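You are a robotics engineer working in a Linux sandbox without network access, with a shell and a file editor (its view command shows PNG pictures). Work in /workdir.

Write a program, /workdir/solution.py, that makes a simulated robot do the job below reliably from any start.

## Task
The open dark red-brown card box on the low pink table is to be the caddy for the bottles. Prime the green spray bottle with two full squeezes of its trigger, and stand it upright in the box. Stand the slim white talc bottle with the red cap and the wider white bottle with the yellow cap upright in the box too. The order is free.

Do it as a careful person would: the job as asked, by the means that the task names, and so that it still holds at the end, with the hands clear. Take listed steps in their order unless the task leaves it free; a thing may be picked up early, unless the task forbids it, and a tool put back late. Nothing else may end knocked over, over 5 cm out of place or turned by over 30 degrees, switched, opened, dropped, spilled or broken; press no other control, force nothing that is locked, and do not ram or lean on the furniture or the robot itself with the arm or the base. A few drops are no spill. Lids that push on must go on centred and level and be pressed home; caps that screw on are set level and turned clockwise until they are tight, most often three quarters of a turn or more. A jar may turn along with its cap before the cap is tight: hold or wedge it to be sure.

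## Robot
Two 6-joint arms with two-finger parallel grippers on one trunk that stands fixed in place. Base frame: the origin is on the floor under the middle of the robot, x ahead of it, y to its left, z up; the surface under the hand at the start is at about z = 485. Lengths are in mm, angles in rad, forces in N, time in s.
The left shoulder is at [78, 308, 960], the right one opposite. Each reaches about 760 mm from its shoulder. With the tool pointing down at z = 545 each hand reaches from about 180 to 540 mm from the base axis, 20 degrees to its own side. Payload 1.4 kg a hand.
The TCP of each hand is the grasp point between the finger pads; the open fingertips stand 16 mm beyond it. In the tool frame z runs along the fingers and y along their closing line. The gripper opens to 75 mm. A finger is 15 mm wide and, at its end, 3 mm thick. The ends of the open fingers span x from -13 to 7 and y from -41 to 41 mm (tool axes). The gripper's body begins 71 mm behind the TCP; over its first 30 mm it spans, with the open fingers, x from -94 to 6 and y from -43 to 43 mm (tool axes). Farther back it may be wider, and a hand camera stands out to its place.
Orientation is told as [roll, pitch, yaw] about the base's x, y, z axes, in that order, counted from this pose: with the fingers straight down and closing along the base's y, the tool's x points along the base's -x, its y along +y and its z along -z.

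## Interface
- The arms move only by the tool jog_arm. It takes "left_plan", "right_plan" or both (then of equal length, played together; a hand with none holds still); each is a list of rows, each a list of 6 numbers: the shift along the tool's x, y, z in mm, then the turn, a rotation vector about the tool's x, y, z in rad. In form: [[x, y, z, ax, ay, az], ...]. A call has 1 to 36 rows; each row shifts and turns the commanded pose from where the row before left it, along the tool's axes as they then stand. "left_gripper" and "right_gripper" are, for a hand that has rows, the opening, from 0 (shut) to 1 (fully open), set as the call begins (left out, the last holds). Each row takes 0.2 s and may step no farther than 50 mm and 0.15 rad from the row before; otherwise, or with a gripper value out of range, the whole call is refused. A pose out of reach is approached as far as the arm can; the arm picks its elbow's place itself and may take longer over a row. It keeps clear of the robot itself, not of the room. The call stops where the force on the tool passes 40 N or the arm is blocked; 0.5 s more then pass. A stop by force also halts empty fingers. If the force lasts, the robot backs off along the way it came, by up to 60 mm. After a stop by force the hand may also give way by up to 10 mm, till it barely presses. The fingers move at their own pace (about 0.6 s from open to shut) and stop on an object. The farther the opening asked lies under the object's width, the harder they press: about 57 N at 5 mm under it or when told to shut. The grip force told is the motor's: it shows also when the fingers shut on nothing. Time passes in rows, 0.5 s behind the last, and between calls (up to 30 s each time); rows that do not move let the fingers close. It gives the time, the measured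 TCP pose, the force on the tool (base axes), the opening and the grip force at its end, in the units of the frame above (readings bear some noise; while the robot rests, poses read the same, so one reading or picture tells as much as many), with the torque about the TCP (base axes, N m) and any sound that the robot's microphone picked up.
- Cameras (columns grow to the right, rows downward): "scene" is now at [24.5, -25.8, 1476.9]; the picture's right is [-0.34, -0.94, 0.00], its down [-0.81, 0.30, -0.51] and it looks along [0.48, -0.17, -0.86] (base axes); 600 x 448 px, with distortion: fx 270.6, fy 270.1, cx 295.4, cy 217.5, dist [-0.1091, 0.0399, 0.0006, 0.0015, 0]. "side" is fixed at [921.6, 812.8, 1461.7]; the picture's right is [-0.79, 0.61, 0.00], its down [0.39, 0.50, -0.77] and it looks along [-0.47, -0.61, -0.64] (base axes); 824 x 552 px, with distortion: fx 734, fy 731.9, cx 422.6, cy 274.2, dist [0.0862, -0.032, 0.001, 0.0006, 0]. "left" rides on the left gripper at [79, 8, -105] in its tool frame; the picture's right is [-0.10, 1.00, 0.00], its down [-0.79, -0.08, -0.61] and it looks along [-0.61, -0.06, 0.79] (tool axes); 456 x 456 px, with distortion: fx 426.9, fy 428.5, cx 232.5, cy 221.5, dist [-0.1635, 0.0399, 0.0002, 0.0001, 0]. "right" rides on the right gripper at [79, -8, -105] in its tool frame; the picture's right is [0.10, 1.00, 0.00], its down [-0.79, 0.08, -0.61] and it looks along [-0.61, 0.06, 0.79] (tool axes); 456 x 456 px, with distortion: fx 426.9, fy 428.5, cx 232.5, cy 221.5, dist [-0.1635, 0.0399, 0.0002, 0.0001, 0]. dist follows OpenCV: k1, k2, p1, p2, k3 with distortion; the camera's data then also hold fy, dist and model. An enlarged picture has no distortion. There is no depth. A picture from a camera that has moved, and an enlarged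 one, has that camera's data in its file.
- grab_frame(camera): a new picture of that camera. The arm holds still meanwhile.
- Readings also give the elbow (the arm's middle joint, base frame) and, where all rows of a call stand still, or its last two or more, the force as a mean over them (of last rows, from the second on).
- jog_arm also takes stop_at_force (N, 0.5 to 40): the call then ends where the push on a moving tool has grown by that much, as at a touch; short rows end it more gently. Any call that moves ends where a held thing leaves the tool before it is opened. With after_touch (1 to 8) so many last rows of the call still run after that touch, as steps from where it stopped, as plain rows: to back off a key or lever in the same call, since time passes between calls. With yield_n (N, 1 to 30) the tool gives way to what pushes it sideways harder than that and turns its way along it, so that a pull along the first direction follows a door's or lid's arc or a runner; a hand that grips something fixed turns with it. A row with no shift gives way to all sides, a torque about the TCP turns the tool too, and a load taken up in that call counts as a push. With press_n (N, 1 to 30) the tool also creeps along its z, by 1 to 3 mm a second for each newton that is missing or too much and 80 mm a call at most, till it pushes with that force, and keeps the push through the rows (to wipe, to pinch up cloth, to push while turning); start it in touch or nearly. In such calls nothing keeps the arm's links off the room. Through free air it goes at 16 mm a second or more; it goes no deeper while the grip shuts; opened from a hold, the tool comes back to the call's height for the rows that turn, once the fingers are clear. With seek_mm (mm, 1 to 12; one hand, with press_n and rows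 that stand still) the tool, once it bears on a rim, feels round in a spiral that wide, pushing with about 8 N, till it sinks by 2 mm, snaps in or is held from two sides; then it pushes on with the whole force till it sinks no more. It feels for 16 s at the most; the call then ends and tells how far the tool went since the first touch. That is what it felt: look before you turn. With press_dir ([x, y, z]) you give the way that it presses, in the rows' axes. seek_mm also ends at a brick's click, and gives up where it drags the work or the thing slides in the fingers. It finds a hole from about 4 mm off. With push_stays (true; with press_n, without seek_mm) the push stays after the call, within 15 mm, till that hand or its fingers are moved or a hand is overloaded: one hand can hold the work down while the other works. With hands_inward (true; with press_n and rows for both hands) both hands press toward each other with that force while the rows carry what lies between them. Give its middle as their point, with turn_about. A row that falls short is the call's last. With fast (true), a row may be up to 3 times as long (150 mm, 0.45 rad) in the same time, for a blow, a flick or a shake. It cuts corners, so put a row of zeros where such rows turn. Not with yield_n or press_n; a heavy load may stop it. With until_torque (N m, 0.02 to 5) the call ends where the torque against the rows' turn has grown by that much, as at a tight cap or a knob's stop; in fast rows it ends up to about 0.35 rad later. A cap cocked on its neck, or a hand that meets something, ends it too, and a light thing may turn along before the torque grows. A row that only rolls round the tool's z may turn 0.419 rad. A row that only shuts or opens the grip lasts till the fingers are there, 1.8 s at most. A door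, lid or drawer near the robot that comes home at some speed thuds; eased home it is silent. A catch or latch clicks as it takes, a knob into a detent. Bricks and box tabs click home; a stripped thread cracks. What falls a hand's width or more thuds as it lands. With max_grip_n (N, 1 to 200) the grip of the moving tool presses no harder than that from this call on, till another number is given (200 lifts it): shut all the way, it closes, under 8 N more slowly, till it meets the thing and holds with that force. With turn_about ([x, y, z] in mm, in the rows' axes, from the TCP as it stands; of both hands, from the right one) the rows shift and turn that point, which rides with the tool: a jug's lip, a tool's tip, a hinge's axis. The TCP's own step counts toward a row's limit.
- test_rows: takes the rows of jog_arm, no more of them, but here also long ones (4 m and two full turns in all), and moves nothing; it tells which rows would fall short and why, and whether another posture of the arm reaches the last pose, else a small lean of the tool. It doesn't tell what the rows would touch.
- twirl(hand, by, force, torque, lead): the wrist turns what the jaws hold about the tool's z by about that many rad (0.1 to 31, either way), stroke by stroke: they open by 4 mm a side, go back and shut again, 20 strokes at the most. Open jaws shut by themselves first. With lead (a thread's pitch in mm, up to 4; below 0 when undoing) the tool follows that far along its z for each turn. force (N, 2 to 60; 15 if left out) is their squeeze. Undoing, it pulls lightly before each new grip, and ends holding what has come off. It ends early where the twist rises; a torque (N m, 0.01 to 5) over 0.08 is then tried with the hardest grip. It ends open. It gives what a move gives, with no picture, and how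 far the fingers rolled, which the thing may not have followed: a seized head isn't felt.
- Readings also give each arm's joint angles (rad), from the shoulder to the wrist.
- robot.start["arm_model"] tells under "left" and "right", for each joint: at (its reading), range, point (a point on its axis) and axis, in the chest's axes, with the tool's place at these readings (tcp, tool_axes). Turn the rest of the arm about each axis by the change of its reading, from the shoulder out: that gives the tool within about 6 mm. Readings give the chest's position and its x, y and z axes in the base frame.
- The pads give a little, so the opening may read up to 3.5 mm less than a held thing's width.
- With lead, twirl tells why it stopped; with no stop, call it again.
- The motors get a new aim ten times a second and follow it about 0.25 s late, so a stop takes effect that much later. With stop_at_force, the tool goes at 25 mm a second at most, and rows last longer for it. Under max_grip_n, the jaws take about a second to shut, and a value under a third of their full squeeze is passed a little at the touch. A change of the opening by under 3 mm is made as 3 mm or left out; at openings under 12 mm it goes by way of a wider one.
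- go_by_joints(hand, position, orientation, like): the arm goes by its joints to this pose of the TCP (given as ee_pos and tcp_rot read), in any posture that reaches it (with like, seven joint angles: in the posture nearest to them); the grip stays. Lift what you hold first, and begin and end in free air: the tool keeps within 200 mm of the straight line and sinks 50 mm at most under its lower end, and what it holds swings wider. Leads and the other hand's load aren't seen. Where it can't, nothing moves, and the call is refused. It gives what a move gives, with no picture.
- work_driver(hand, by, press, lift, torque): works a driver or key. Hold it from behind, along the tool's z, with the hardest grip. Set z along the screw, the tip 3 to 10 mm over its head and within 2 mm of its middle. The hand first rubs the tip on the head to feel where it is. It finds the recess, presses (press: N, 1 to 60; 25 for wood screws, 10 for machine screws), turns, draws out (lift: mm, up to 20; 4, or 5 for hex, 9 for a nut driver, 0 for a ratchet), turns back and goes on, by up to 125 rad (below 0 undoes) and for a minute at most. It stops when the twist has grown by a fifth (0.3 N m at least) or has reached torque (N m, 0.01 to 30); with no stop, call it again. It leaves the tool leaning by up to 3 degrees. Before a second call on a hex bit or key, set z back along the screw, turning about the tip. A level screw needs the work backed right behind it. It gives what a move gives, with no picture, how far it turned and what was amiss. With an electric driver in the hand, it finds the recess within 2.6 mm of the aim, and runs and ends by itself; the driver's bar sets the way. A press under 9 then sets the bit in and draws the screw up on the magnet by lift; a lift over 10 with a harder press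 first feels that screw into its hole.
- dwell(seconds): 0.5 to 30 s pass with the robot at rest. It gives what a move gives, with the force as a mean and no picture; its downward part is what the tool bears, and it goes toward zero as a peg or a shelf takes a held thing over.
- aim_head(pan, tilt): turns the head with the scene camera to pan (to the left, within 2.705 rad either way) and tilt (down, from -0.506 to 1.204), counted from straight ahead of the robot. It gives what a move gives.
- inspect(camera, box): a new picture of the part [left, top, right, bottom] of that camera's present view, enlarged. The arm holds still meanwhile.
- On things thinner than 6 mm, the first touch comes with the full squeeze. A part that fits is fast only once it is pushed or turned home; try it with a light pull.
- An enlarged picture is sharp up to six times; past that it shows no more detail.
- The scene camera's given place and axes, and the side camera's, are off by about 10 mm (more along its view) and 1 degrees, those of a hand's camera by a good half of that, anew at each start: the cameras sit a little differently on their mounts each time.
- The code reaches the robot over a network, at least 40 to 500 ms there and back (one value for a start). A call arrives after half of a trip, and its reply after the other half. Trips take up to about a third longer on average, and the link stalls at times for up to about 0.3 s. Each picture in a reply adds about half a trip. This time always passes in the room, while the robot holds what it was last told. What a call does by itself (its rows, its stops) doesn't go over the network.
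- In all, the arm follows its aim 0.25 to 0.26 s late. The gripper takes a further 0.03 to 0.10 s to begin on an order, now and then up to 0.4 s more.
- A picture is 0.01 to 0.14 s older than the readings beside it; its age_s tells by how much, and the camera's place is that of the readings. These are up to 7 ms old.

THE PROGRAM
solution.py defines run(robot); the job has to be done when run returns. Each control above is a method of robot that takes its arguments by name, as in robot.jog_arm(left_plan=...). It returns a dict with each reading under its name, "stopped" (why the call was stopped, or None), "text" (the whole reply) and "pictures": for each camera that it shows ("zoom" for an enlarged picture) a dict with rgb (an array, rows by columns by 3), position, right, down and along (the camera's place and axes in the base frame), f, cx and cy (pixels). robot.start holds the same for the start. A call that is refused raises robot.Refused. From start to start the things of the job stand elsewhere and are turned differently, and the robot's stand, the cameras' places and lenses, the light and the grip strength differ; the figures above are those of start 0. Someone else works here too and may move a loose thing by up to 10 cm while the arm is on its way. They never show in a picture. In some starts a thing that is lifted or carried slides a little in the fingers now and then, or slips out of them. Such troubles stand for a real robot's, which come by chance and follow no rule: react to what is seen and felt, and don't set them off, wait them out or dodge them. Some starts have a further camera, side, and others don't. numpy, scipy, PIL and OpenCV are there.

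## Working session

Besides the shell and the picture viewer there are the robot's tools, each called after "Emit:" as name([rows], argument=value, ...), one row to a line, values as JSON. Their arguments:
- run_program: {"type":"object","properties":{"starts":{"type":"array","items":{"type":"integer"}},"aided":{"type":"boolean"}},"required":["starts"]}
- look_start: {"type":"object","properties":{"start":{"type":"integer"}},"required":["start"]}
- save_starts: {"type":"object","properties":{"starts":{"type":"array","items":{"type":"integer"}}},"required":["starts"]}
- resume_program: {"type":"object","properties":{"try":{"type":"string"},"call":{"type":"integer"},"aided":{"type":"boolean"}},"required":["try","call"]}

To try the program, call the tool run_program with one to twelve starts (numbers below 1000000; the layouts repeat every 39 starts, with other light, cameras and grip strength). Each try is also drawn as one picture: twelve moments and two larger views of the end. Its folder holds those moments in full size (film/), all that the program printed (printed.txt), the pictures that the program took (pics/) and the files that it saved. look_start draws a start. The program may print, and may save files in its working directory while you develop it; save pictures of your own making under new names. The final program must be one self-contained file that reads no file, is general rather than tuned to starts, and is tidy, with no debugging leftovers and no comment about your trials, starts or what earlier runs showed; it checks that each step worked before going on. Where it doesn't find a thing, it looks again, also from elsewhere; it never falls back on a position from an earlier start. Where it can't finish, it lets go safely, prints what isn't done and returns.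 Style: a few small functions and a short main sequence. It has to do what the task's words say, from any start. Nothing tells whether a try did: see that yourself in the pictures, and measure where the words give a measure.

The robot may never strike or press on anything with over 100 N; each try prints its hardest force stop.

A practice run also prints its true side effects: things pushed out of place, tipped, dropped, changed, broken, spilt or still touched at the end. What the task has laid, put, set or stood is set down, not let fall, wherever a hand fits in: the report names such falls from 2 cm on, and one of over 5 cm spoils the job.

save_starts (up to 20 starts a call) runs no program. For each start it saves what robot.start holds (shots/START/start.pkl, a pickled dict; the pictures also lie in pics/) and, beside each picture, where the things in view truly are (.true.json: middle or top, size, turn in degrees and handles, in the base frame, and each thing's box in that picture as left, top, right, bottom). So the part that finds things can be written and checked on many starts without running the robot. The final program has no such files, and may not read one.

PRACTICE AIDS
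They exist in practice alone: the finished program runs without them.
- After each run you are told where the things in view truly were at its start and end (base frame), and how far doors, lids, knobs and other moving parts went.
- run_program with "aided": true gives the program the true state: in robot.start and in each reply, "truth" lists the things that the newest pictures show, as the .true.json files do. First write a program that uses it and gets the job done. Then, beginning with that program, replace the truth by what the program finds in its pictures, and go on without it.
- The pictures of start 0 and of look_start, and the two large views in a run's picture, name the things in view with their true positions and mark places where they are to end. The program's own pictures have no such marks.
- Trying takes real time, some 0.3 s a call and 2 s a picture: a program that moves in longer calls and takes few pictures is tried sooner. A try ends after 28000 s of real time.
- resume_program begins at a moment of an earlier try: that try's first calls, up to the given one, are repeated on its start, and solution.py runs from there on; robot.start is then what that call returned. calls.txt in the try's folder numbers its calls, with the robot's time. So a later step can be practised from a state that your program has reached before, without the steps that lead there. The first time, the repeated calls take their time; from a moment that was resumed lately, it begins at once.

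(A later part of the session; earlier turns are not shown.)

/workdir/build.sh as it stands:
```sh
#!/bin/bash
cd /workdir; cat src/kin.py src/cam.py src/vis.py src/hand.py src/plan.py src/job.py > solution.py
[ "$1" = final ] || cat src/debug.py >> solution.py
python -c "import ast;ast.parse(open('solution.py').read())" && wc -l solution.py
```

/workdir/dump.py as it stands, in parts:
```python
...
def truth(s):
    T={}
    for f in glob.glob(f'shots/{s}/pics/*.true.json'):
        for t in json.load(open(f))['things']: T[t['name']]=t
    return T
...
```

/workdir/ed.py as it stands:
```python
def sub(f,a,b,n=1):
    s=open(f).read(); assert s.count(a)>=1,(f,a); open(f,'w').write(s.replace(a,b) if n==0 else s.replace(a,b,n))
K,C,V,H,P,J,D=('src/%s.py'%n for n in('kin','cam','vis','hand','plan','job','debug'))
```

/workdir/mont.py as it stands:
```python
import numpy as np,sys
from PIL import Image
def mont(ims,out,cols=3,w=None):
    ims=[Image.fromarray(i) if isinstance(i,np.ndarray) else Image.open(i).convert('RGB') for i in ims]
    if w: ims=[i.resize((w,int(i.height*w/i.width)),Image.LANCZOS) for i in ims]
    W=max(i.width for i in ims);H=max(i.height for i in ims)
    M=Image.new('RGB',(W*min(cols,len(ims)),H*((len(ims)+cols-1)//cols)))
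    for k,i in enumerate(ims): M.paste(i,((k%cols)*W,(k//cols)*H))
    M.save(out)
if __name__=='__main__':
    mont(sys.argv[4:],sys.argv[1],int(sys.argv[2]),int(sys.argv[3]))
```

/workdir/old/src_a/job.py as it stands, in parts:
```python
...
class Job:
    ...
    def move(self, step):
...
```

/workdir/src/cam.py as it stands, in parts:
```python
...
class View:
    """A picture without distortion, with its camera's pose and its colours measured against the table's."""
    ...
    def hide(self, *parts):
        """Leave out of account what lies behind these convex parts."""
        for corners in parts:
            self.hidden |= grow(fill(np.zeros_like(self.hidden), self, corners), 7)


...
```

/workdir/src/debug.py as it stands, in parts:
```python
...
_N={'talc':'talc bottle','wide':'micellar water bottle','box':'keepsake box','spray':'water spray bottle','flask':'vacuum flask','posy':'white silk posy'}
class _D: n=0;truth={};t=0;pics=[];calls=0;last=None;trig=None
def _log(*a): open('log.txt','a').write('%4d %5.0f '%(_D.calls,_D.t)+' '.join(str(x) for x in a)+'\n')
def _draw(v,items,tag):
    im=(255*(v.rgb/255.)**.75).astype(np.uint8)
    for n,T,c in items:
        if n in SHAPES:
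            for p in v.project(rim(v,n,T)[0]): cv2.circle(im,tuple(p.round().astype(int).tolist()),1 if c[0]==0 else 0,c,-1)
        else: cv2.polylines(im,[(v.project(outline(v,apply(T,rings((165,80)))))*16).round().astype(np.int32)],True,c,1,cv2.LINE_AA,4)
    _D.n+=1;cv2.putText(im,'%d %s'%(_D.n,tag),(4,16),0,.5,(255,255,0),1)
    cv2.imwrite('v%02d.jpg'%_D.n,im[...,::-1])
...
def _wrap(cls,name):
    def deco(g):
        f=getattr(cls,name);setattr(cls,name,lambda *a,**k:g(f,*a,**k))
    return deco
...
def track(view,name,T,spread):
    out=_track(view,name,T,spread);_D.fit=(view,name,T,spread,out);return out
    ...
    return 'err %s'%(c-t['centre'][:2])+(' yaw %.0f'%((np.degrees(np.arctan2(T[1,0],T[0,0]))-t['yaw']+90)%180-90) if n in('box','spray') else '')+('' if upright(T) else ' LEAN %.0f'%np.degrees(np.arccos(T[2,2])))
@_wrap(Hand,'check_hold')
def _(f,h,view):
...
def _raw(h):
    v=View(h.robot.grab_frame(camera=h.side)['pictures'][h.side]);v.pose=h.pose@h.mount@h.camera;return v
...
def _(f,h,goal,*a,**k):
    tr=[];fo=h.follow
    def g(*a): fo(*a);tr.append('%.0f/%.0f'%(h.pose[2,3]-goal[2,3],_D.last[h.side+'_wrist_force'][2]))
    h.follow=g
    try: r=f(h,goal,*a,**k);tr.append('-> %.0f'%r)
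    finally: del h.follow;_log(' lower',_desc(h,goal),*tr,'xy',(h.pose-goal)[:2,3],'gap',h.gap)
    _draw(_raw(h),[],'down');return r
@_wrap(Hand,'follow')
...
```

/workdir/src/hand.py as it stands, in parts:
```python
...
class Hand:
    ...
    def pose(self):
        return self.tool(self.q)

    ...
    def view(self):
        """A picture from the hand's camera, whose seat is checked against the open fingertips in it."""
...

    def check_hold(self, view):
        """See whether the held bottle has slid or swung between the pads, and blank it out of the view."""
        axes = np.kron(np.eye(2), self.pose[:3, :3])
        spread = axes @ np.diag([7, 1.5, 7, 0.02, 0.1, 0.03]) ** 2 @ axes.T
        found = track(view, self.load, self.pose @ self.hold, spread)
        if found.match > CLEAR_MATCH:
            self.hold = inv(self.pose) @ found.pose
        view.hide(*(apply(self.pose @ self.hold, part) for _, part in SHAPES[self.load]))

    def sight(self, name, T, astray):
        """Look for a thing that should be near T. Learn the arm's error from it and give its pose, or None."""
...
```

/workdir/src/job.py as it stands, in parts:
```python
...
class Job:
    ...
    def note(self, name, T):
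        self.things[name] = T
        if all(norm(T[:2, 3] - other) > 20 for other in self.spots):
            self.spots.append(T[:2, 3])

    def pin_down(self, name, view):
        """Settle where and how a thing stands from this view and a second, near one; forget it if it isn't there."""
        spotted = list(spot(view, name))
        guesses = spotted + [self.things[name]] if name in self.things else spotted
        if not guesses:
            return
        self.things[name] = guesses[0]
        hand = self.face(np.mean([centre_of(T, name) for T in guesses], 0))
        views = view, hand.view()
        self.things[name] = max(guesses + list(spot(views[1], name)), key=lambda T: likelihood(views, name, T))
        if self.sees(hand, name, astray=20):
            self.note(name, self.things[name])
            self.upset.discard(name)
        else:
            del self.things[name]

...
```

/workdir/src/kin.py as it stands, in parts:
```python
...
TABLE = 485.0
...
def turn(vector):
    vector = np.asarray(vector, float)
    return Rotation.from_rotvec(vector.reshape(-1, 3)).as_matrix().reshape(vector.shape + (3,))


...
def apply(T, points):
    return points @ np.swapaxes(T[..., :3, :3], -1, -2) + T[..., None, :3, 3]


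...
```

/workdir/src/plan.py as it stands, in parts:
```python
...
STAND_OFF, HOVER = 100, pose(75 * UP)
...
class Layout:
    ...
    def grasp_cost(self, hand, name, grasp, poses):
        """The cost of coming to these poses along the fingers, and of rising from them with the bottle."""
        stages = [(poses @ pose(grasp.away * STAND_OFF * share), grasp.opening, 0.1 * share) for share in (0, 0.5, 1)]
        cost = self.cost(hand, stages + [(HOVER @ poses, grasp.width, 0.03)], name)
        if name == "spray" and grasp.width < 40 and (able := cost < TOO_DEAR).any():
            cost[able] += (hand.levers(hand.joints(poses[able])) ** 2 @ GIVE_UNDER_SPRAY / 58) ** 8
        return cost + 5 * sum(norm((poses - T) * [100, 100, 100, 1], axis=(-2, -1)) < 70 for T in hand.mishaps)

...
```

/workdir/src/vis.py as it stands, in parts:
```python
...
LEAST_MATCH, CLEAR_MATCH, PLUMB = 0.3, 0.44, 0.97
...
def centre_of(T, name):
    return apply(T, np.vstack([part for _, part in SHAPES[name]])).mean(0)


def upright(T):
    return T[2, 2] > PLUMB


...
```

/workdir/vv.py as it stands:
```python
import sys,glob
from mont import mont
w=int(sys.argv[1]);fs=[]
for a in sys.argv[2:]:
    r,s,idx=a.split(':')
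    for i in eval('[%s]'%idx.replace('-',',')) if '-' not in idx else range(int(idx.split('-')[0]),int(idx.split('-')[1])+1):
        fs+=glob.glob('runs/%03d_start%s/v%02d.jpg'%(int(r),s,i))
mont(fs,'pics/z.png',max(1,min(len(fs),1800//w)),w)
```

View /workdir/pics/z.png

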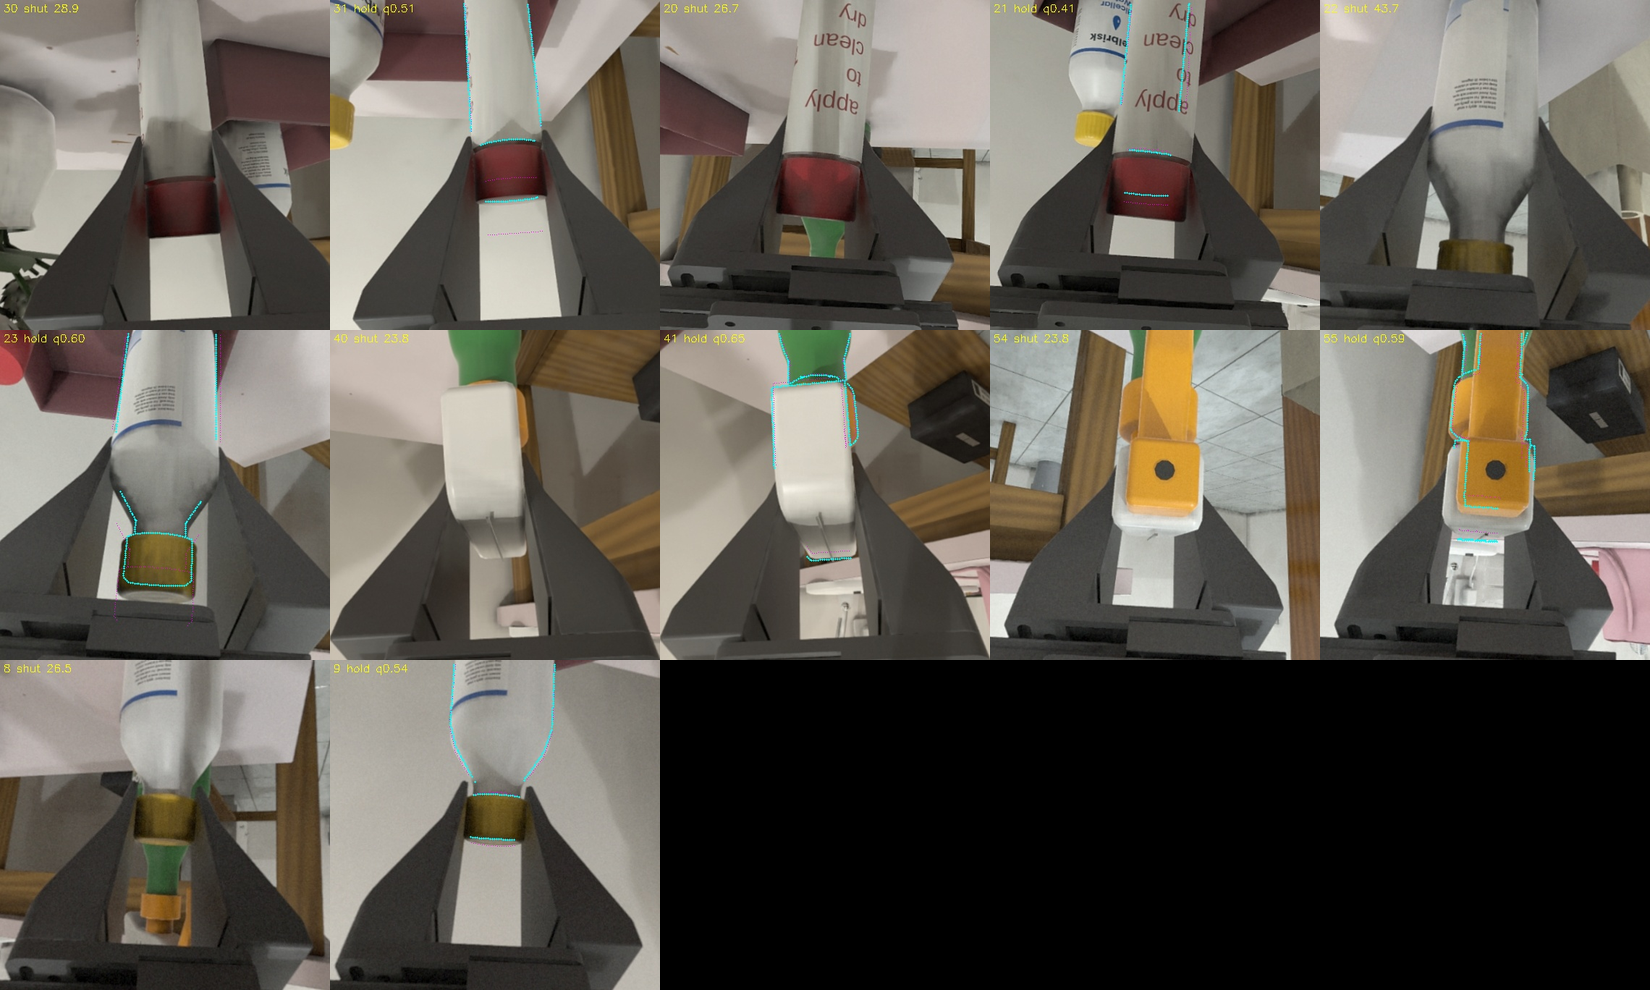

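```bash
cd /workdir; cat > t_hold.py <<'EOF'
exec(''.join(open(f'src/{n}.py').read() for n in('kin','cam','vis')))
import pickle,glob,re
np.set_printoptions(suppress=True,linewidth=200,precision=1)
for f in sorted(glob.glob('runs/01[4-9]_*/log.txt')):
    first=False
    for l in open(f):
        if ' grip ' in l: first=True
        m=re.search(r' hold (\d+) ',l)
        if not m or not first: continue
        first=False
        pic,P,n,T0,S,gap,load,hid=pickle.load(open(f[:-7]+'s%02d.pkl'%int(m[1]),'rb'))
        v=View(pic);v.pose=P;v.hidden=hid
        w,V=np.linalg.eigh(S[3:,3:]);y=V[:,2]
        def both(T):
            ax=T[:3,2];S1=np.diag([1.5,1.5,1.5,.01,.01,.01])**2;S1[:3,:3]+=12**2*np.outer(ax,ax)
            S2=S1.copy();c=centre_of(T,n);g=apply(T,np.array([[0,0,{'talc':86,'wide':79 if gap>35 else 126,'spray':210 if gap<25 else 150}[n]]]))[0]
            d=np.r_[np.cross(y,c-g),y];S2+=0.2**2*np.outer(d,d)
            return track(v,n,T,S1),track(v,n,T,S2),g
        a,b,g=both(T0)
        o='%s %3s %-5s axial q%.2f slide %5.1f side %.1f| free q%.2f %5.1f deg'%(f[5:-8],m[1],n,a.match,a.move[:3]@T0[:3,2],norm(np.cross(a.move[:3],T0[:3,2])),b.match,np.degrees(b.move[3:]@y))
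        for sw in(-15,15):
            T=pose(g,turn(-y*np.radians(sw)))@pose(-g)@T0;a,b,_=both(T)
            o+=' || %d: q%.2f q%.2f %5.1f'%(sw,a.match,b.match,np.degrees(b.move[3:]@y))
        print(o)
EOF
python t_hold.py
```

```text
014_start12   9 wide  axial q0.52 slide   0.7 side 2.5| free q0.51   1.0 deg || -15: q0.31 q0.31  -0.1 || 15: q0.30 q0.51  15.6
014_start12  19 talc  axial q0.33 slide   2.3 side 1.7| free q0.32  10.9 deg || -15: q0.35 q0.34  -2.2 || 15: q0.28 q0.33  24.5
014_start12  31 spray axial q0.41 slide  -0.5 side 2.8| free q0.42   2.8 deg || -15: q0.31 q0.42 -12.0 || 15: q0.35 q0.34  -1.7
014_start20   9 wide  axial q0.38 slide   1.8 side 0.9| free q0.38   0.4 deg || -15: q0.31 q0.34 -12.1 || 15: q0.19 q0.29  16.4
014_start20  19 talc  axial q0.51 slide   0.5 side 1.9| free q0.51  -0.8 deg || -15: q0.31 q0.52 -15.5 || 15: q0.35 q0.36  -5.7
014_start20  31 spray axial q0.42 slide  -1.7 side 2.3| free q0.42  -1.0 deg || -15: q0.17 q0.19   1.9 || 15: q0.37 q0.28   1.1
014_start20  57 spray axial q0.50 slide   4.4 side 1.4| free q0.54   4.4 deg || -15: q0.60 q0.57  -7.8 || 15: q0.50 q0.50   3.0
014_start22   9 talc  axial q0.49 slide  -1.3 side 0.8| free q0.47  -0.4 deg || -15: q0.41 q0.45 -11.5 || 15: q0.40 q0.51  11.5
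014_start22  19 wide  axial q0.57 slide   0.4 side 0.6| free q0.57  -1.6 deg || -15: q0.35 q0.56 -16.6 || 15: q0.33 q0.58  14.6
014_start22  31 spray axial q0.60 slide   1.3 side 1.3| free q0.58  -0.1 deg || -15: q0.35 q0.34  -5.1 || 15: q0.33 q0.34   2.5
014_start22  50 spray axial q0.57 slide  -0.5 side 0.6| free q0.58  -1.0 deg || -15: q0.47 q0.47  -2.9 || 15: q0.45 q0.44  -5.1
014_start22  59 spray axial q0.49 slide   2.7 side 1.0| free q0.51  -0.6 deg || -15: q0.32 q0.31   0.3 || 15: q0.39 q0.25  -7.2
014_start37   9 talc  axial q0.57 slide   1.6 side 0.7| free q0.56  -0.8 deg || -15: q0.38 q0.57 -15.3 || 15: q0.43 q0.56  14.2
014_start37  18 wide  axial q0.58 slide  -0.4 side 0.4| free q0.58   0.6 deg || -15: q0.34 q0.56 -13.8 || 15: q0.29 q0.58  15.2
014_start37  30 talc  axial q0.51 slide  -1.9 side 1.3| free q0.52  -3.5 deg || -15: q0.20 q0.51 -15.9 || 15: q0.45 q0.50  10.5
014_start4  11 wide  axial q0.71 slide   0.6 side 0.2| free q0.70   0.6 deg || -15: q0.35 q0.73 -14.0 || 15: q0.50 q0.50  10.4
014_start4  22 talc  axial q0.49 slide  -0.3 side 1.9| free q0.49   2.6 deg || -15: q0.48 q0.49 -11.7 || 15: q0.34 q0.48  15.3
014_start4  44 spray axial q0.31 slide   1.0 side 1.0| free q0.38   6.1 deg || -15: q0.31 q0.33  -2.8 || 15: q0.25 q0.24  -2.1
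014_start9  11 wide  axial q0.37 slide  -1.7 side 3.6| free q0.37  -3.8 deg || -15: q0.20 q0.37 -19.7 || 15: q0.31 q0.41   5.8
014_start9  21 talc  axial q0.56 slide  -4.1 side 1.2| free q0.58   1.3 deg || -15: q0.41 q0.41   0.5 || 15: q0.39 q0.46   9.1
014_start9  31 spray axial q0.45 slide  -0.8 side 5.2| free q0.46  -0.3 deg || -15: q0.44 q0.44  -4.4 || 15: q0.16 q0.49  12.0
014_start9  50 spray axial q0.47 slide  -0.8 side 0.4| free q0.47  -3.0 deg || -15: q0.33 q0.33  -4.2 || 15: q0.38 q0.42   6.7
016_start10  10 wide  axial q0.44 slide   1.5 side 0.8| free q0.42   0.7 deg || -15: q0.29 q0.29  -2.4 || 15: q0.29 q0.43  13.9
016_start10  21 wide  axial q0.50 slide   0.5 side 1.8| free q0.49  -0.2 deg || -15: q0.26 q0.24  -1.4 || 15: q0.32 q0.50  14.5
016_start10  31 talc  axial q0.50 slide -14.3 side 0.7| free q0.50   0.5 deg || -15: q0.24 q0.46 -16.9 || 15: q0.31 q0.51  15.9
016_start10  51 spray axial q0.50 slide   1.2 side 0.7| free q0.53  -2.2 deg || -15: q0.27 q0.52 -17.1 || 15: q0.24 q0.41   7.9
016_start10  54 spray axial q0.56 slide  -0.3 side 0.4| free q0.55   0.1 deg || -15: q0.19 q0.52 -15.3 || 15: q0.21 q0.32   8.8
016_start10  66 spray axial q0.55 slide  -1.0 side 3.8| free q0.64  -4.9 deg || -15: q0.28 q0.39 -16.1 || 15: q0.50 q0.63   6.4
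016_start12   9 wide  axial q0.66 slide  -0.3 side 1.0| free q0.66   0.9 deg || -15: q0.29 q0.67 -13.8 || 15: q0.39 q0.65  15.5
016_start12  21 talc  axial q0.42 slide   0.8 side 0.3| free q0.41   5.4 deg || -15: q0.34 q0.33  -3.9 || 15: q0.35 q0.42  20.4
016_start12  31 spray axial q0.30 slide  -5.8 side 1.6| free q0.33   4.6 deg || -15: q0.34 q0.36  -9.8 || 15: q0.28 q0.34   2.8
016_start12  50 spray axial q0.51 slide   0.3 side 1.9| free q0.53   1.0 deg || -15: q0.38 q0.59 -13.1 || 15: q0.35 q0.53  14.5
016_start17   9 wide  axial q0.51 slide   1.4 side 2.5| free q0.52  -3.1 deg || -15: q0.38 q0.53 -17.4 || 15: q0.32 q0.54  10.7
016_start17  21 talc  axial q0.38 slide   3.6 side 0.7| free q0.35  -1.4 deg || -15: q0.34 q0.41  -8.3 || 15: q0.35 q0.35  13.0
016_start17  42 spray axial q0.53 slide  -2.2 side 0.8| free q0.60   1.4 deg || -15: q0.41 q0.42  -1.9 || 15: q0.37 q0.56  13.3
016_start17  54 spray axial q0.41 slide  -7.2 side 3.8| free q0.38  -4.6 deg || -15: q0.30 q0.34  -4.7 || 15: q0.28 q0.37   8.7
016_start17  66 spray axial q0.55 slide  -1.7 side 1.6| free q0.50   1.3 deg || -15: q0.42 q0.41   2.4 || 15: q0.32 q0.47  14.4
016_start17  77 spray axial q0.36 slide   1.7 side 0.6| free q0.37  -7.3 deg || -15: q0.23 q0.26 -13.2 || 15: q0.37 q0.45   2.4
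016_start28  11 wide  axial q0.45 slide   2.2 side 0.6| free q0.46  -1.0 deg || -15: q0.26 q0.31 -14.0 || 15: q0.20 q0.46  13.5
016_start28  21 talc  axial q0.45 slide  -0.4 side 1.1| free q0.45  -2.2 deg || -15: q0.29 q0.49 -14.1 || 15: q0.35 q0.49  14.5
016_start28  43 spray axial q0.31 slide  -7.6 side 2.2| free q0.16  -0.8 deg || -15: q0.17 q0.17   0.2 || 15: q0.48 q0.48   1.9
016_start28  57 wide  axial q0.43 slide   1.4 side 2.9| free q0.52  -9.7 deg || -15: q0.30 q0.46 -18.7 || 15: q0.48 q0.52   5.0
016_start31  13 talc  axial q0.93 slide   3.4 side 5.0| free q0.92  13.0 deg || -15: q0.92 q0.93  -0.5 || 15: q0.49 q0.49  -0.4
016_start31  23 wide  axial q0.56 slide -12.4 side 4.0| free q0.60  -3.3 deg || -15: q0.43 q0.45  -1.4 || 15: q0.41 q0.63   7.7
016_start31  34 spray axial q0.54 slide   0.2 side 1.7| free q0.55   0.3 deg || -15: q0.36 q0.39  -3.6 || 15: q0.28 q0.58  15.3
016_start31  55 spray axial q0.45 slide   1.8 side 2.8| free q0.39   3.5 deg || -15: q0.27 q0.28  -3.6 || 15: q0.34 q0.36   5.7
016_start37   9 wide  axial q0.61 slide   0.2 side 0.5| free q0.60  -1.7 deg || -15: q0.31 q0.59 -16.6 || 15: q0.42 q0.60  13.3
016_start37  19 talc  axial q0.55 slide   0.8 side 0.5| free q0.55  -0.0 deg || -15: q0.21 q0.54 -14.9 || 15: q0.27 q0.55  14.9
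016_start37  28 talc  axial q0.50 slide   0.3 side 1.2| free q0.50  -1.7 deg || -15: q0.26 q0.51 -15.4 || 15: q0.42 q0.49  13.2
016_start37  38 spray axial q0.39 slide  -4.1 side 1.0| free q0.64  -6.1 deg || -15: q0.27 q0.31  -6.5 || 15: q0.54 q0.53  -3.2
016_start37  57 spray axial q0.39 slide  -4.9 side 0.7| free q0.64   6.0 deg || -15: q0.43 q0.55  -4.6 || 15: q0.26 q0.25   0.1
016_start37  67 spray axial q0.62 slide   2.0 side 1.7| free q0.64  -3.9 deg || -15: q0.41 q0.65 -18.4 || 15: q0.32 q0.30  -1.1
016_start37  78 spray axial q0.51 slide   1.1 side 1.2| free q0.57  -3.3 deg || -15: q0.26 q0.25  -1.5 || 15: q0.42 q0.58  14.9
019_start10   9 wide  axial q0.50 slide   1.7 side 1.0| free q0.50  -0.1 deg || -15: q0.28 q0.33  -3.5 || 15: q0.27 q0.51  14.5
019_start10  19 talc  axial q0.44 slide  -1.1 side 1.6| free q0.50  -4.5 deg || -15: q0.23 q0.50 -19.5 || 15: q0.39 q0.50  10.3
019_start10  39 spray axial q0.34 slide  -0.1 side 0.7| free q0.61  -7.5 deg || -15: q0.20 q0.30  -5.3 || 15: q0.48 q0.60   5.2
019_start10  44 spray axial q0.57 slide  -2.6 side 1.5| free q0.57   1.5 deg || -15: q0.26 q0.54 -13.4 || 15: q0.43 q0.50   5.1
019_start10  55 spray axial q0.59 slide   4.4 side 4.6| free q0.60   0.4 deg || -15: q0.29 q0.32  -2.9 || 15: q0.43 q0.43  -0.7
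019_start28  11 wide  axial q0.45 slide   2.7 side 0.4| free q0.44  -0.1 deg || -15: q0.26 q0.32 -13.3 || 15: q0.22 q0.35  15.2
019_start28  21 talc  axial q0.49 slide   0.7 side 1.4| free q0.47  -0.1 deg || -15: q0.32 q0.47 -12.9 || 15: q0.34 q0.47  16.4
019_start28  56 spray axial q0.56 slide   2.7 side 3.0| free q0.58  -4.3 deg || -15: q0.29 q0.24  -2.1 || 15: q0.43 q0.56  10.2
019_start28  89 spray axial q0.54 slide   0.9 side 0.7| free q0.40  -3.4 deg || -15: q0.37 q0.41  -8.7 || 15: q0.22 q0.22   0.1
019_start28 101 wide  axial q0.17 slide -16.8 side 2.5| free q0.25  20.2 deg || -15: q0.27 q0.28   9.6 || 15: q0.23 q0.21   7.2
019_start28 115 spray axial q0.51 slide  -1.8 side 2.0| free q0.45   0.2 deg || -15: q0.26 q0.28  -1.8 || 15: q0.23 q0.34  10.1
019_start28 129 spray axial q0.62 slide  -0.9 side 0.7| free q0.58   1.9 deg || -15: q0.28 q0.29  -2.3 || 15: q0.29 q0.51   7.6
019_start28 169 spray axial q0.53 slide  -1.0 side 2.5| free q0.52   0.5 deg || -15: q0.58 q0.53 -13.4 || 15: q0.33 q0.34   2.0
019_start29  11 wide  axial q0.36 slide   0.7 side 5.5| free q0.37   4.3 deg || -15: q0.32 q0.32  -1.0 || 15: q0.23 q0.42  14.2
019_start29  21 talc  axial q0.48 slide  -1.5 side 0.2| free q0.50  -2.6 deg || -15: q0.22 q0.49 -17.4 || 15: q0.31 q0.49  12.9
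019_start29  41 spray axial q0.42 slide  -1.1 side 0.6| free q0.44  -3.1 deg || -15: q0.27 q0.46 -18.3 || 15: q0.44 q0.65   7.7
019_start34  11 wide  axial q0.51 slide   2.0 side 1.9| free q0.51   1.4 deg || -15: q0.25 q0.44 -12.8 || 15: q0.25 q0.41  16.4
019_start34  21 talc  axial q0.46 slide   0.3 side 1.2| free q0.46  -0.5 deg || -15: q0.19 q0.43 -12.3 || 15: q0.31 q0.46  14.5
019_start34  41 spray axial q0.59 slide  -5.7 side 0.4| free q0.64  -2.5 deg || -15: q0.26 q0.41  -7.2 || 15: q0.34 q0.42   9.3
019_start7  11 wide  axial q0.51 slide  -0.0 side 0.9| free q0.51  -0.7 deg || -15: q0.39 q0.38  -5.4 || 15: q0.23 q0.52  14.2
019_start7  21 talc  axial q0.47 slide   2.1 side 1.3| free q0.46  -2.0 deg || -15: q0.16 q0.46 -16.8 || 15: q0.27 q0.47  13.1
019_start7  41 spray axial q0.62 slide   5.1 side 3.0| free q0.64  -0.9 deg || -15: q0.43 q0.56  -9.8 || 15: q0.44 q0.47  -1.8
019_start7  50 spray axial q0.65 slide   3.0 side 1.6| free q0.67  -1.5 deg || -15: q0.38 q0.69 -11.8 || 15: q0.41 q0.68  13.4
```

```bash
cd /workdir; python - <<'EOF'
from ed import *
s=open(H).read()
a=s.index("    def check_hold(");b=s.index("        view.hide(*(apply(self.pose @ self.hold")
s=s[:a]+'''    def check_hold(self, view):
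        """See whether the held bottle has slid down or clearly swung between the pads, and blank it out of the view."""
        T, hinge, pads = self.pose @ self.hold, self.pose[:3, 1], self.pose[:3, 3]
        slide, swing = np.r_[12 * T[:3, 2], 0, 0, 0], 0.2 * np.r_[np.cross(hinge, centre_of(T, self.load) - pads), hinge]
        spread = np.diag([1.5, 1.5, 1.5, 0.01, 0.01, 0.01]) ** 2 + np.outer(slide, slide)
        slid, swung = track(view, self.load, T, spread), track(view, self.load, T, spread + np.outer(swing, swing))
        found = swung if swung.match > slid.match + 0.11 else slid
        if found.match > CLEAR_MATCH:
            self.hold = inv(self.pose) @ found.pose
'''+s[b:]
open(H,'w').write(s)
sub(P,"cost=15","cost=22",0)
EOF
awk '$1>=174 && $1<=200' runs/019_start10/lead.txt; sed -n 190,196p runs/019_start10/calls.txt | cut -c1-600; grep -A12 "STEP.*stow spray" runs/019_start10/log.txt | head -24 | cut -c1-170
```

```text
175 l 14 q [-0.35, 1.17, 1.74, -0.9, 0.43, -0.15] lead [2, -57, -14, -84, 3, -2] miss [10.6  2.1  0.7]
176 l 14 q [-0.34, 1.15, 1.75, -0.9, 0.42, -0.15] lead [-1, -52, -19, -99, 8, -2] miss [ 1.   1.6 -0.7]
177 l 40 q [-0.35, 0.71, 1.84, -0.55, 0.42, -0.15] lead [0, -45, -26, -82, 11, -1] miss [ 8.2 -0.6  0.9]
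178 l 14 q [-0.35, 0.7, 1.84, -0.54, 0.43, -0.15] lead [1, -41, -33, -82, 8, 1] miss [ 0.6  0.1 -1.5]
179 l 40 q [-0.64, 0.89, 1.46, -0.4, 0.24, -0.06] lead [-3, -26, -39, -88, 0, 2] miss [-5.   3.8 -2.6]
180 l 14 q [-0.64, 0.91, 1.45, -0.4, 0.22, -0.05] lead [-6, -23, -45, -97, 3, 0] miss [-1.8 -0.2 -0.2]
181 l 21 q [-0.65, 1.29, 1.35, -0.68, 0.23, -0.06] lead [-2, -26, -34, -115, 5, -4] miss [ 1.2 -2.   0.3]
183 l 21 q [-0.65, 0.97, 1.44, -0.44, 0.23, -0.06] lead [-2, -54, -21, -90, 5, -3] miss [10.5  1.2  4.9]
184 l 14 q [-0.65, 0.94, 1.45, -0.42, 0.23, -0.06] lead [-3, -50, -23, -94, 8, -5] miss [ 0.1  0.6 -0.7]
185 l 40 q [-0.41, 0.24, 2.23, -0.14, 0.08, -0.05] lead [7, -42, -16, -44, -13, 3] miss [-24.2  -2.5  -5. ]
186 l 14 q [-0.4, 0.26, 2.24, -0.09, 0.06, -0.05] lead [4, -14, -20, -41, -7, 4] miss [-1.7  0.3 -1.7]
187 l 40 q [-0.48, 0.89, 2.47, -0.95, 0.12, -0.12] lead [-1, -21, -16, -44, 0, -1] miss [-2.7 -0.9  2.7]
189 l 40 q [-0.4, 0.27, 2.26, -0.11, 0.07, -0.05] lead [5, -33, -41, -29, -8, 5] miss [ 8.   0.8 -2. ]
190 l 14 q [-0.4, 0.27, 2.23, -0.1, 0.08, -0.06] lead [4, -11, -40, -33, -3, 0] miss [-1.8 -0.  -1.7]
191 l 40 q [-0.65, 0.99, 1.51, -0.58, 0.26, -0.01] lead [-3, -26, -42, -106, 6, 6] miss [28.5  2.6 -2.2]
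192 l 14 q [-0.65, 0.99, 1.51, -0.64, 0.26, -0.0] lead [-1, -46, -33, -107, 3, 0] miss [14.   1.3  1. ]
196 l 14 q [-0.66, 0.94, 1.53, -0.46, 0.26, -0.01] lead [1, -58, -43, -82, 6, 0] miss [12.6 -1.   4. ]
197 l 14 q [-0.65, 0.91, 1.53, -0.44, 0.25, -0.01] lead [1, -55, -47, -88, 10, -2] miss [ 1.4 -0.2 -1. ]
199 l 40 q [-0.65, 0.85, 1.52, -0.35, 0.25, -0.01] lead [-2, -61, -48, -99, 9, 2] miss [7.9 1.8 0.3]
200 l 14 q [-0.66, 0.85, 1.51, -0.36, 0.26, -0.01] lead [0, -64, -46, -97, 6, 3] miss [ 0.5 -0.4  0.6]
190 322.4 s jog_arm
191 325.2 s jog_arm
192 327.2 s jog_arm
193 329.4 s jog_arm
194 331.4 s jog_arm
195 331.5 s grab_frame
196 333.7 s jog_arm
 156   268 STEP 2s stow spray l t67 h25 z147 askew 0
 156   268   way l None l t10 h18 z312 [510. 152.] room [94, 69, 67] lean 0 0.1s
 160   276  sight 34 l spray  q 0.57 m 1.0 s 0.9 [ 5.4  2.7 -1.5] [ 1.2 -0.8 -1. ] E [ 0.4 -0.4 -0.7  2.3  0.5 -3.1] [-14.6 -12.1  -5.2] err [-14.6 -12. ] yaw 2
 160   276   way l None l t67 h29 z186 [507. 139.] room [68, 74, 59] lean 0 0.1s
 164   283  sight 35 l spray  q 0.50 m 0.3 s 1.6 [ 1.9 -1.1 -0.9] [-0.2  0.2 -1. ] E [ 0.5 -0.4 -0.7  2.2  0.8 -3.1] [-16.4 -13.5  -4.7] err [-14.4 -12. ] yaw 1
 168   287  sight 36 l spray  q 0.59 m 1.9 s 1.8 [4.6 0.8 2.3] [-1.  -1.5 -0.4] E [ 0.5 -0.2 -0.5  2.7  0.9 -2.9] [-16.8 -16.   -2.8] err [-13.5 -11.7] yaw 1
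 170   290  at [ 0.9 -0.1  0.6]
 173   292  grip 31.6 49.6 trig -0.0
 176   298   way l spray l t67 h14 z224 [580. -70.] room [49, 65, 16] lean 0 0.1s
 182   308  hold 39 spray q 0.62 m 1.7 [-0.9 -0.3 -1.9] [ 0.  -7.   0.6] gap 30.4
 182   308  sight 40 l box UNSEEN q 0.00 m 0.0 s 8.6 [0. 0. 0.] [0. 0. 0.] E [ 0.5 -0.2 -0.5  2.7  0.9 -2.9] [-16.8 -16.   -2.8] err [-19.3 -17.6] yaw 0
 182   308   way l spray l t40 h13 z176 [360. 139.] room [3, 58, 41] lean 34 0.2s
 188   319  hold 41 spray q 0.70 m 0.5 [-1.4 -0.7  0.8] [ 0.3 -0.1  0.9] gap 29.2
--
 234   391 STEP 1s stow spray r t40 h30 z207 askew -45
 234   391   way r None r t20 h-17 z294 [382.  40.] room [60, 60, 90] lean 0 0.1s
 236   397  sight 50 r spray  q 0.62 m 0.4 s 1.1 [ 1.2 -1.4  1. ] [-0.2  0.6 -0.4] E [-0.1 -0.4  0.1  2.8 -0.3  0.8] [-24.1 -12.9   0.5] err [-25.5  -6.6] yaw 1
 236   397   way r None r t40 h37 z245 [454.  -6.] room [86, 53, 23] lean 0 0.1s
 239   401  sight 51 r spray  q 0.62 m 2.0 s 1.7 [-2.3  6.5 -1.3] [-1.4  0.9 -0.3] E [-0.3 -0.4  0.1  2.3 -0.   0.3] [-25.3 -18.8  -0.2] err [-25.6  -5.5] yaw 1
 245   407  sight 52 r spray  q 0.67 m 2.0 s 1.2 [-6.2  2.7  2.7] [-0.7  0.4 -0.5] E [-0.5 -0.3  0.2  2.   0.2 -0.1] [-22.3 -20.   -1.8] err [-27.1  -4.1] yaw 1
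 247   410  at [-0.8  0.2  0.6]
 250   413  grip 23.8 50.0 trig -0.0
 253   418   way r spray r t40 h-25 z286 [596. -45.] room [66, 59, 10] lean 3 0.2s
 260   430  hold 55 spray q 0.59 m 3.8 [-5.1 -0.7 10.8] [-0.3 -0.   1.2] gap 23.8
```

```bash
cd /workdir; python vv.py 400 19:28:67-78; awk '$1>=292 && $1<=330' runs/019_start28/log.txt | cut -c1-200
```

```text
 292   525  sight 65 r talc  q 0.82 m 6.0 s 1.8 [-5.3 -8.3 14.5] [ 2.1 -1.3 -1.2] E [-0.2 -0.7 -0.6 -0.7  0.7  0.1] [  5.2 -18.   -0.4] err [ 0.4 -4.9] LEAN 60
 292   525 pin 66 talc (array([640., -41.]), 'err [ 0.4 -4.9] LEAN 60')
 292   525 map 67 |box [657.  23.] err [12.7  6.2] yaw -1 |posy [ 424. -252.] err [5.8 1.2] |flask [ 234. -203.] err [4.  2.7] |wide [623.  52.] err [19.1  6.5] |talc [640. -41.] err [ 0.4 -4.9] LEAN 
 292   525 STEP 0s stow talc r t-0 h82 z64
 292   525   way r None r t10 h-17 z265 [479. -35.] room [75, 72, 88] lean 0 0.2s
 294   530  sight 68 r talc  q 0.82 m 0.2 s 1.8 [ 1.2 -1.9  1.7] [-1.2  0.7  0.1] E [-0.2 -0.6 -0.6 -0.8  0.8  0.2] [  4.6 -17.5  -0.9] err [ 0.4 -5.2] LEAN 60
 294   530   way r None r t-1 h81 z144 [519. -13.] room [91, 74, 27] lean 0 0.1s
 297   538  sight 69 r talc  q 0.82 m 1.7 s 1.6 [10.9 -4.2 -1.4] [-1.7 -0.6  0. ] E [ 0.1 -0.6 -0.5 -1.2  0.8  0.7] [ -3.4 -16.3   0.3] err [ 1.6 -5.7] LEAN 61
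 300   543  sight 70 r talc  q 0.82 m 0.8 s 1.1 [ 5.4 -2.   0.8] [1.1 0.2 0.2] E [ 0.2 -0.5 -0.5 -1.1  0.6  0.9] [ -6.6 -14.6   0.3] err [ 2.7 -6.1] LEAN 61
 305   550  at [-0.6  3.7 -0. ]
 308   553  grip 0.0 43.3 trig -0.0
 308   553 TROUBLE the fingers didn't get the talc bottle
 311   560   way r None r t-0 h24 z435 [ 330. -420.] room [28, 85, 95] lean 0 0.1s
 316   573   way r None r t20 h24 z361 [ 463. -148.] room [96, 68, 115] lean 0 0.0s
 319   579  sight 73 r box  q 0.64 m 2.7 s 1.7 [-23.5   6.7  -8.6] [2.4 2.2 0.3] E [ 0.5 -0.9 -1.1 -1.2 -2.3  0.1] [-2.9 -3.1  3.5] err [12.8  6.3] yaw 0
 319   579   way r None r t30 h-12 z270 [552. -44.] room [116, 78, 81] lean 0 0.1s
 321   582  sight 74 r spray UNSEEN q 0.10 m 3.8 s 2.6 [ 3.  -2.  -1.6] [-3.  -0.5  1.4] E [ 0.5 -0.9 -1.1 -1.2 -2.3  0.1] [-2.9 -3.1  3.5] err [  22.8 -113.7] yaw -54
 321   582   way r None r t30 h-44 z272 [463.  92.] room [83, 83, 116] lean 0 0.1s
 324   586  sight 75 r spray  q 0.71 m 2.6 s 1.9 [ 0.5 -4.8 14.6] [-1.7  1.7 -0.1] E [ 0.3 -0.5 -0.9 -1.3 -1.5 -0.4] [-2.3 -5.8  0.8] err [13.6  0.2] yaw -2 LEAN 76
 324   586 pin 76 spray (array([717.,   8.]), 'err [13.6  0.2] yaw -2 LEAN 76')
 324   586   way r None r t10 h-17 z264 [481. -36.] room [113, 88, 88] lean 0 0.2s
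 327   591  sight 77 r talc UNSEEN q 0.12 m 1.2 s 2.9 [-3.3 -4.   2.1] [-4.3 -2.3 -6.7] E [ 0.3 -0.5 -0.9 -1.3 -1.5 -0.4] [-2.3 -5.8  0.8] err [-22.3 -30.1] LEAN 61
 327   591 pin 78 talc False
 327   591   way r None r t20 h-2 z251 [518.  -9.] room [85, 85, 89] lean 0 0.1s
 329   594  sight 79 r wide UNSEEN q 0.14 m 0.4 s 2.5 [ 1.5 -5.   2.1] [-0.2 -0.2 -0. ] E [ 0.3 -0.5 -0.9 -1.3 -1.5 -0.4] [-2.3 -5.8  0.8] err [ 38.1 -21.5]
 329   594   way r None r t20 h-22 z229 [488.  28.] room [91, 89, 133] lean 0 0.2s
```

View /workdir/pics/z.png

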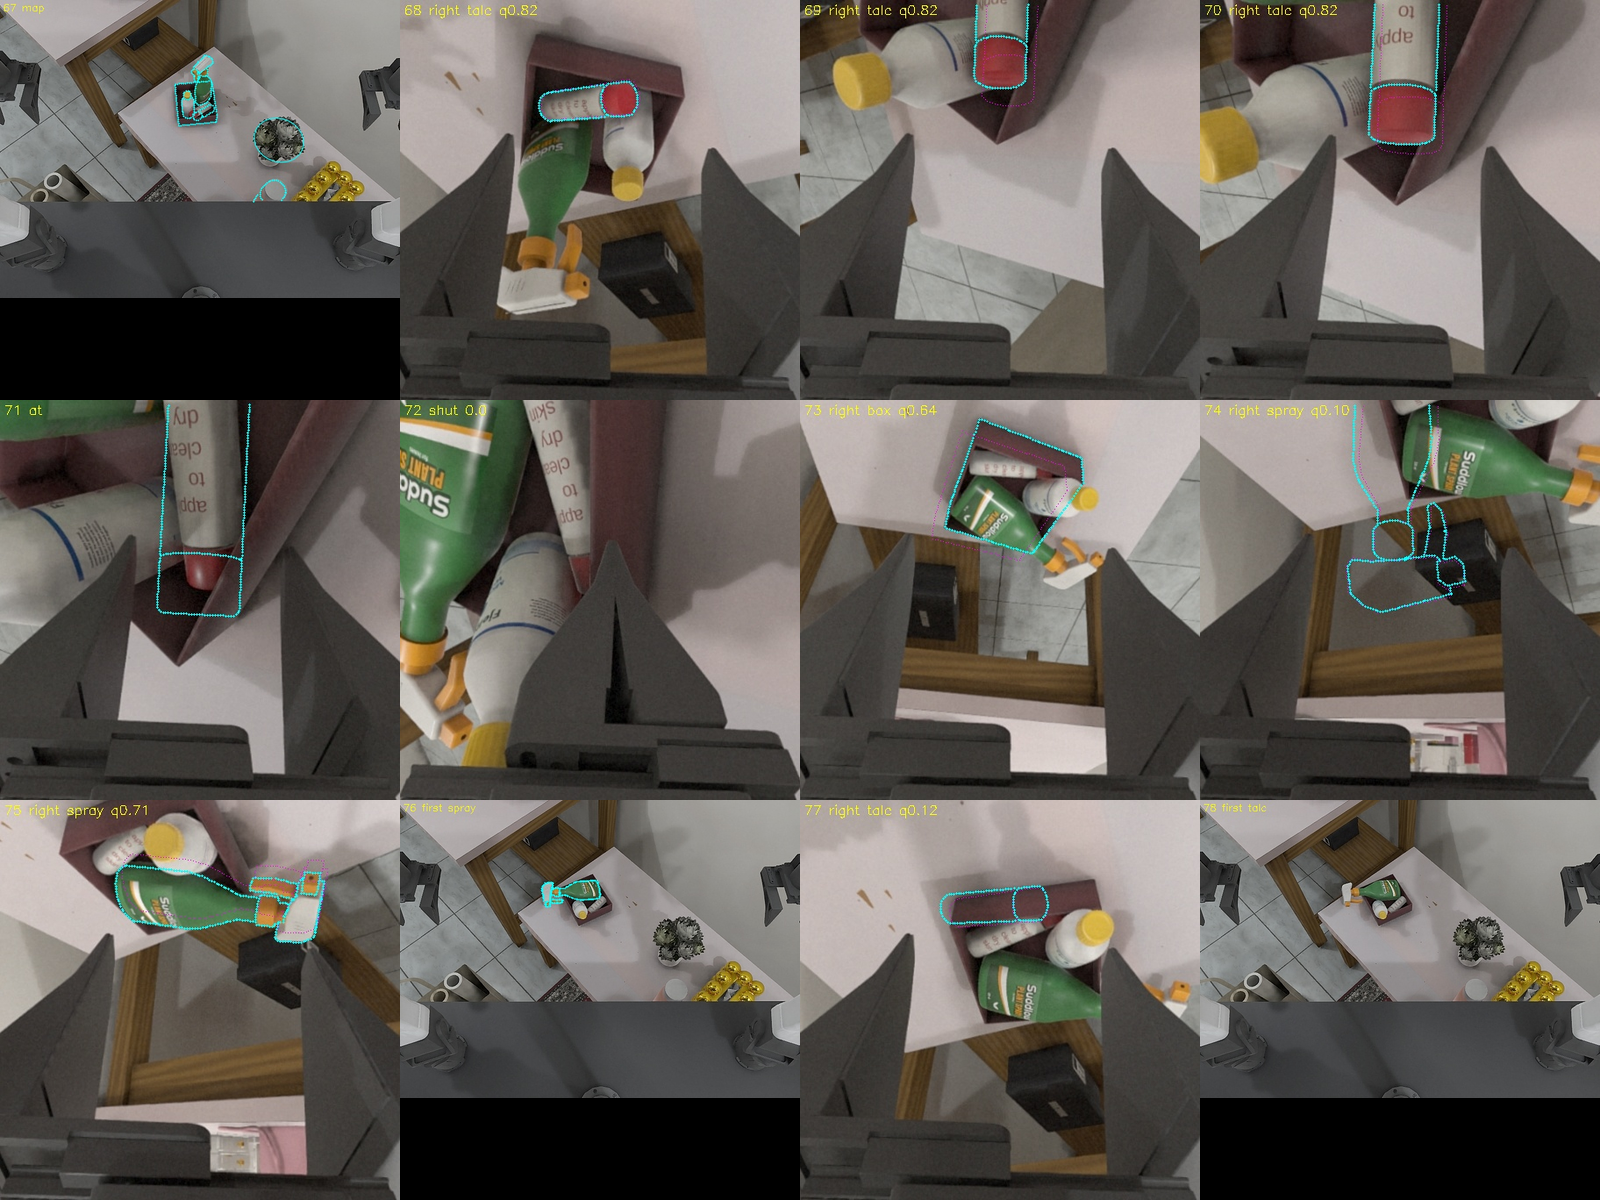

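```bash
cd /workdir; python - <<'EOF'
from ed import *
sub(P,"stages + [(HOVER @ poses, grasp.width, 0.03)], name)","stages + [(poses, grasp.width, 0), (HOVER @ poses, grasp.width, 0.03)], name)")
sub(J,"""            self.note(name, self.things[name])
            self.upset.discard(name)
""","""            self.note(name, self.things[name])
            if upright(self.things[name]):
                self.upset.discard(name)
""")
sub(D,"    _draw(_raw(h),[],'down');return r","    _draw(_raw(h),[],'down');_log(' lean',_lean(h.load));return r")
sub(D,"@_wrap(Hand,'check_hold')","""def _lean(n):
    a,b=_D.truth.get(_N[n]),_D.truth.get({'talc':'talc bottle cap','wide':'lid','spray':'water spray bottle trigger'}[n])
    if not(a and b): return '?'
    d=np.subtract(b['centre'],a['centre'])
    return 'z %.0f '%(a['centre'][2]-TABLE-{'talc':53,'wide':66,'spray':112}[n])+('%.0f deg'%(np.degrees(np.arctan2(norm(d[:2]),d[2]))-24.5*(n=='spray')))
@_wrap(Hand,'check_hold')""")
EOF
./build.sh; grep -n "fit\b" src/debug.py | head -3; cat > brief.sh <<'EOF'
#!/bin/bash
for d in runs/$1_*; do echo "== $d $(tail -1 $d/log.txt)"; grep -E "${2:-TROUBLE|STOPPED|TEXT|UNSEEN}" $d/log.txt | cut -c1-${3:-170} | head -${4:-14}; done
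EOF
chmod +x brief.sh
```

```text
1296 solution.py
35:    out=_track(view,name,T,spread);_D.fit=(view,name,T,spread,out);return out
48:    H=h.hold;hid=view.hidden.copy();f(h,view);v,n,T0,S,F=_D.fit;hid,view.hidden=view.hidden,hid
56:    v,n,T0,S,(T1,x,c,q)=_D.fit
```

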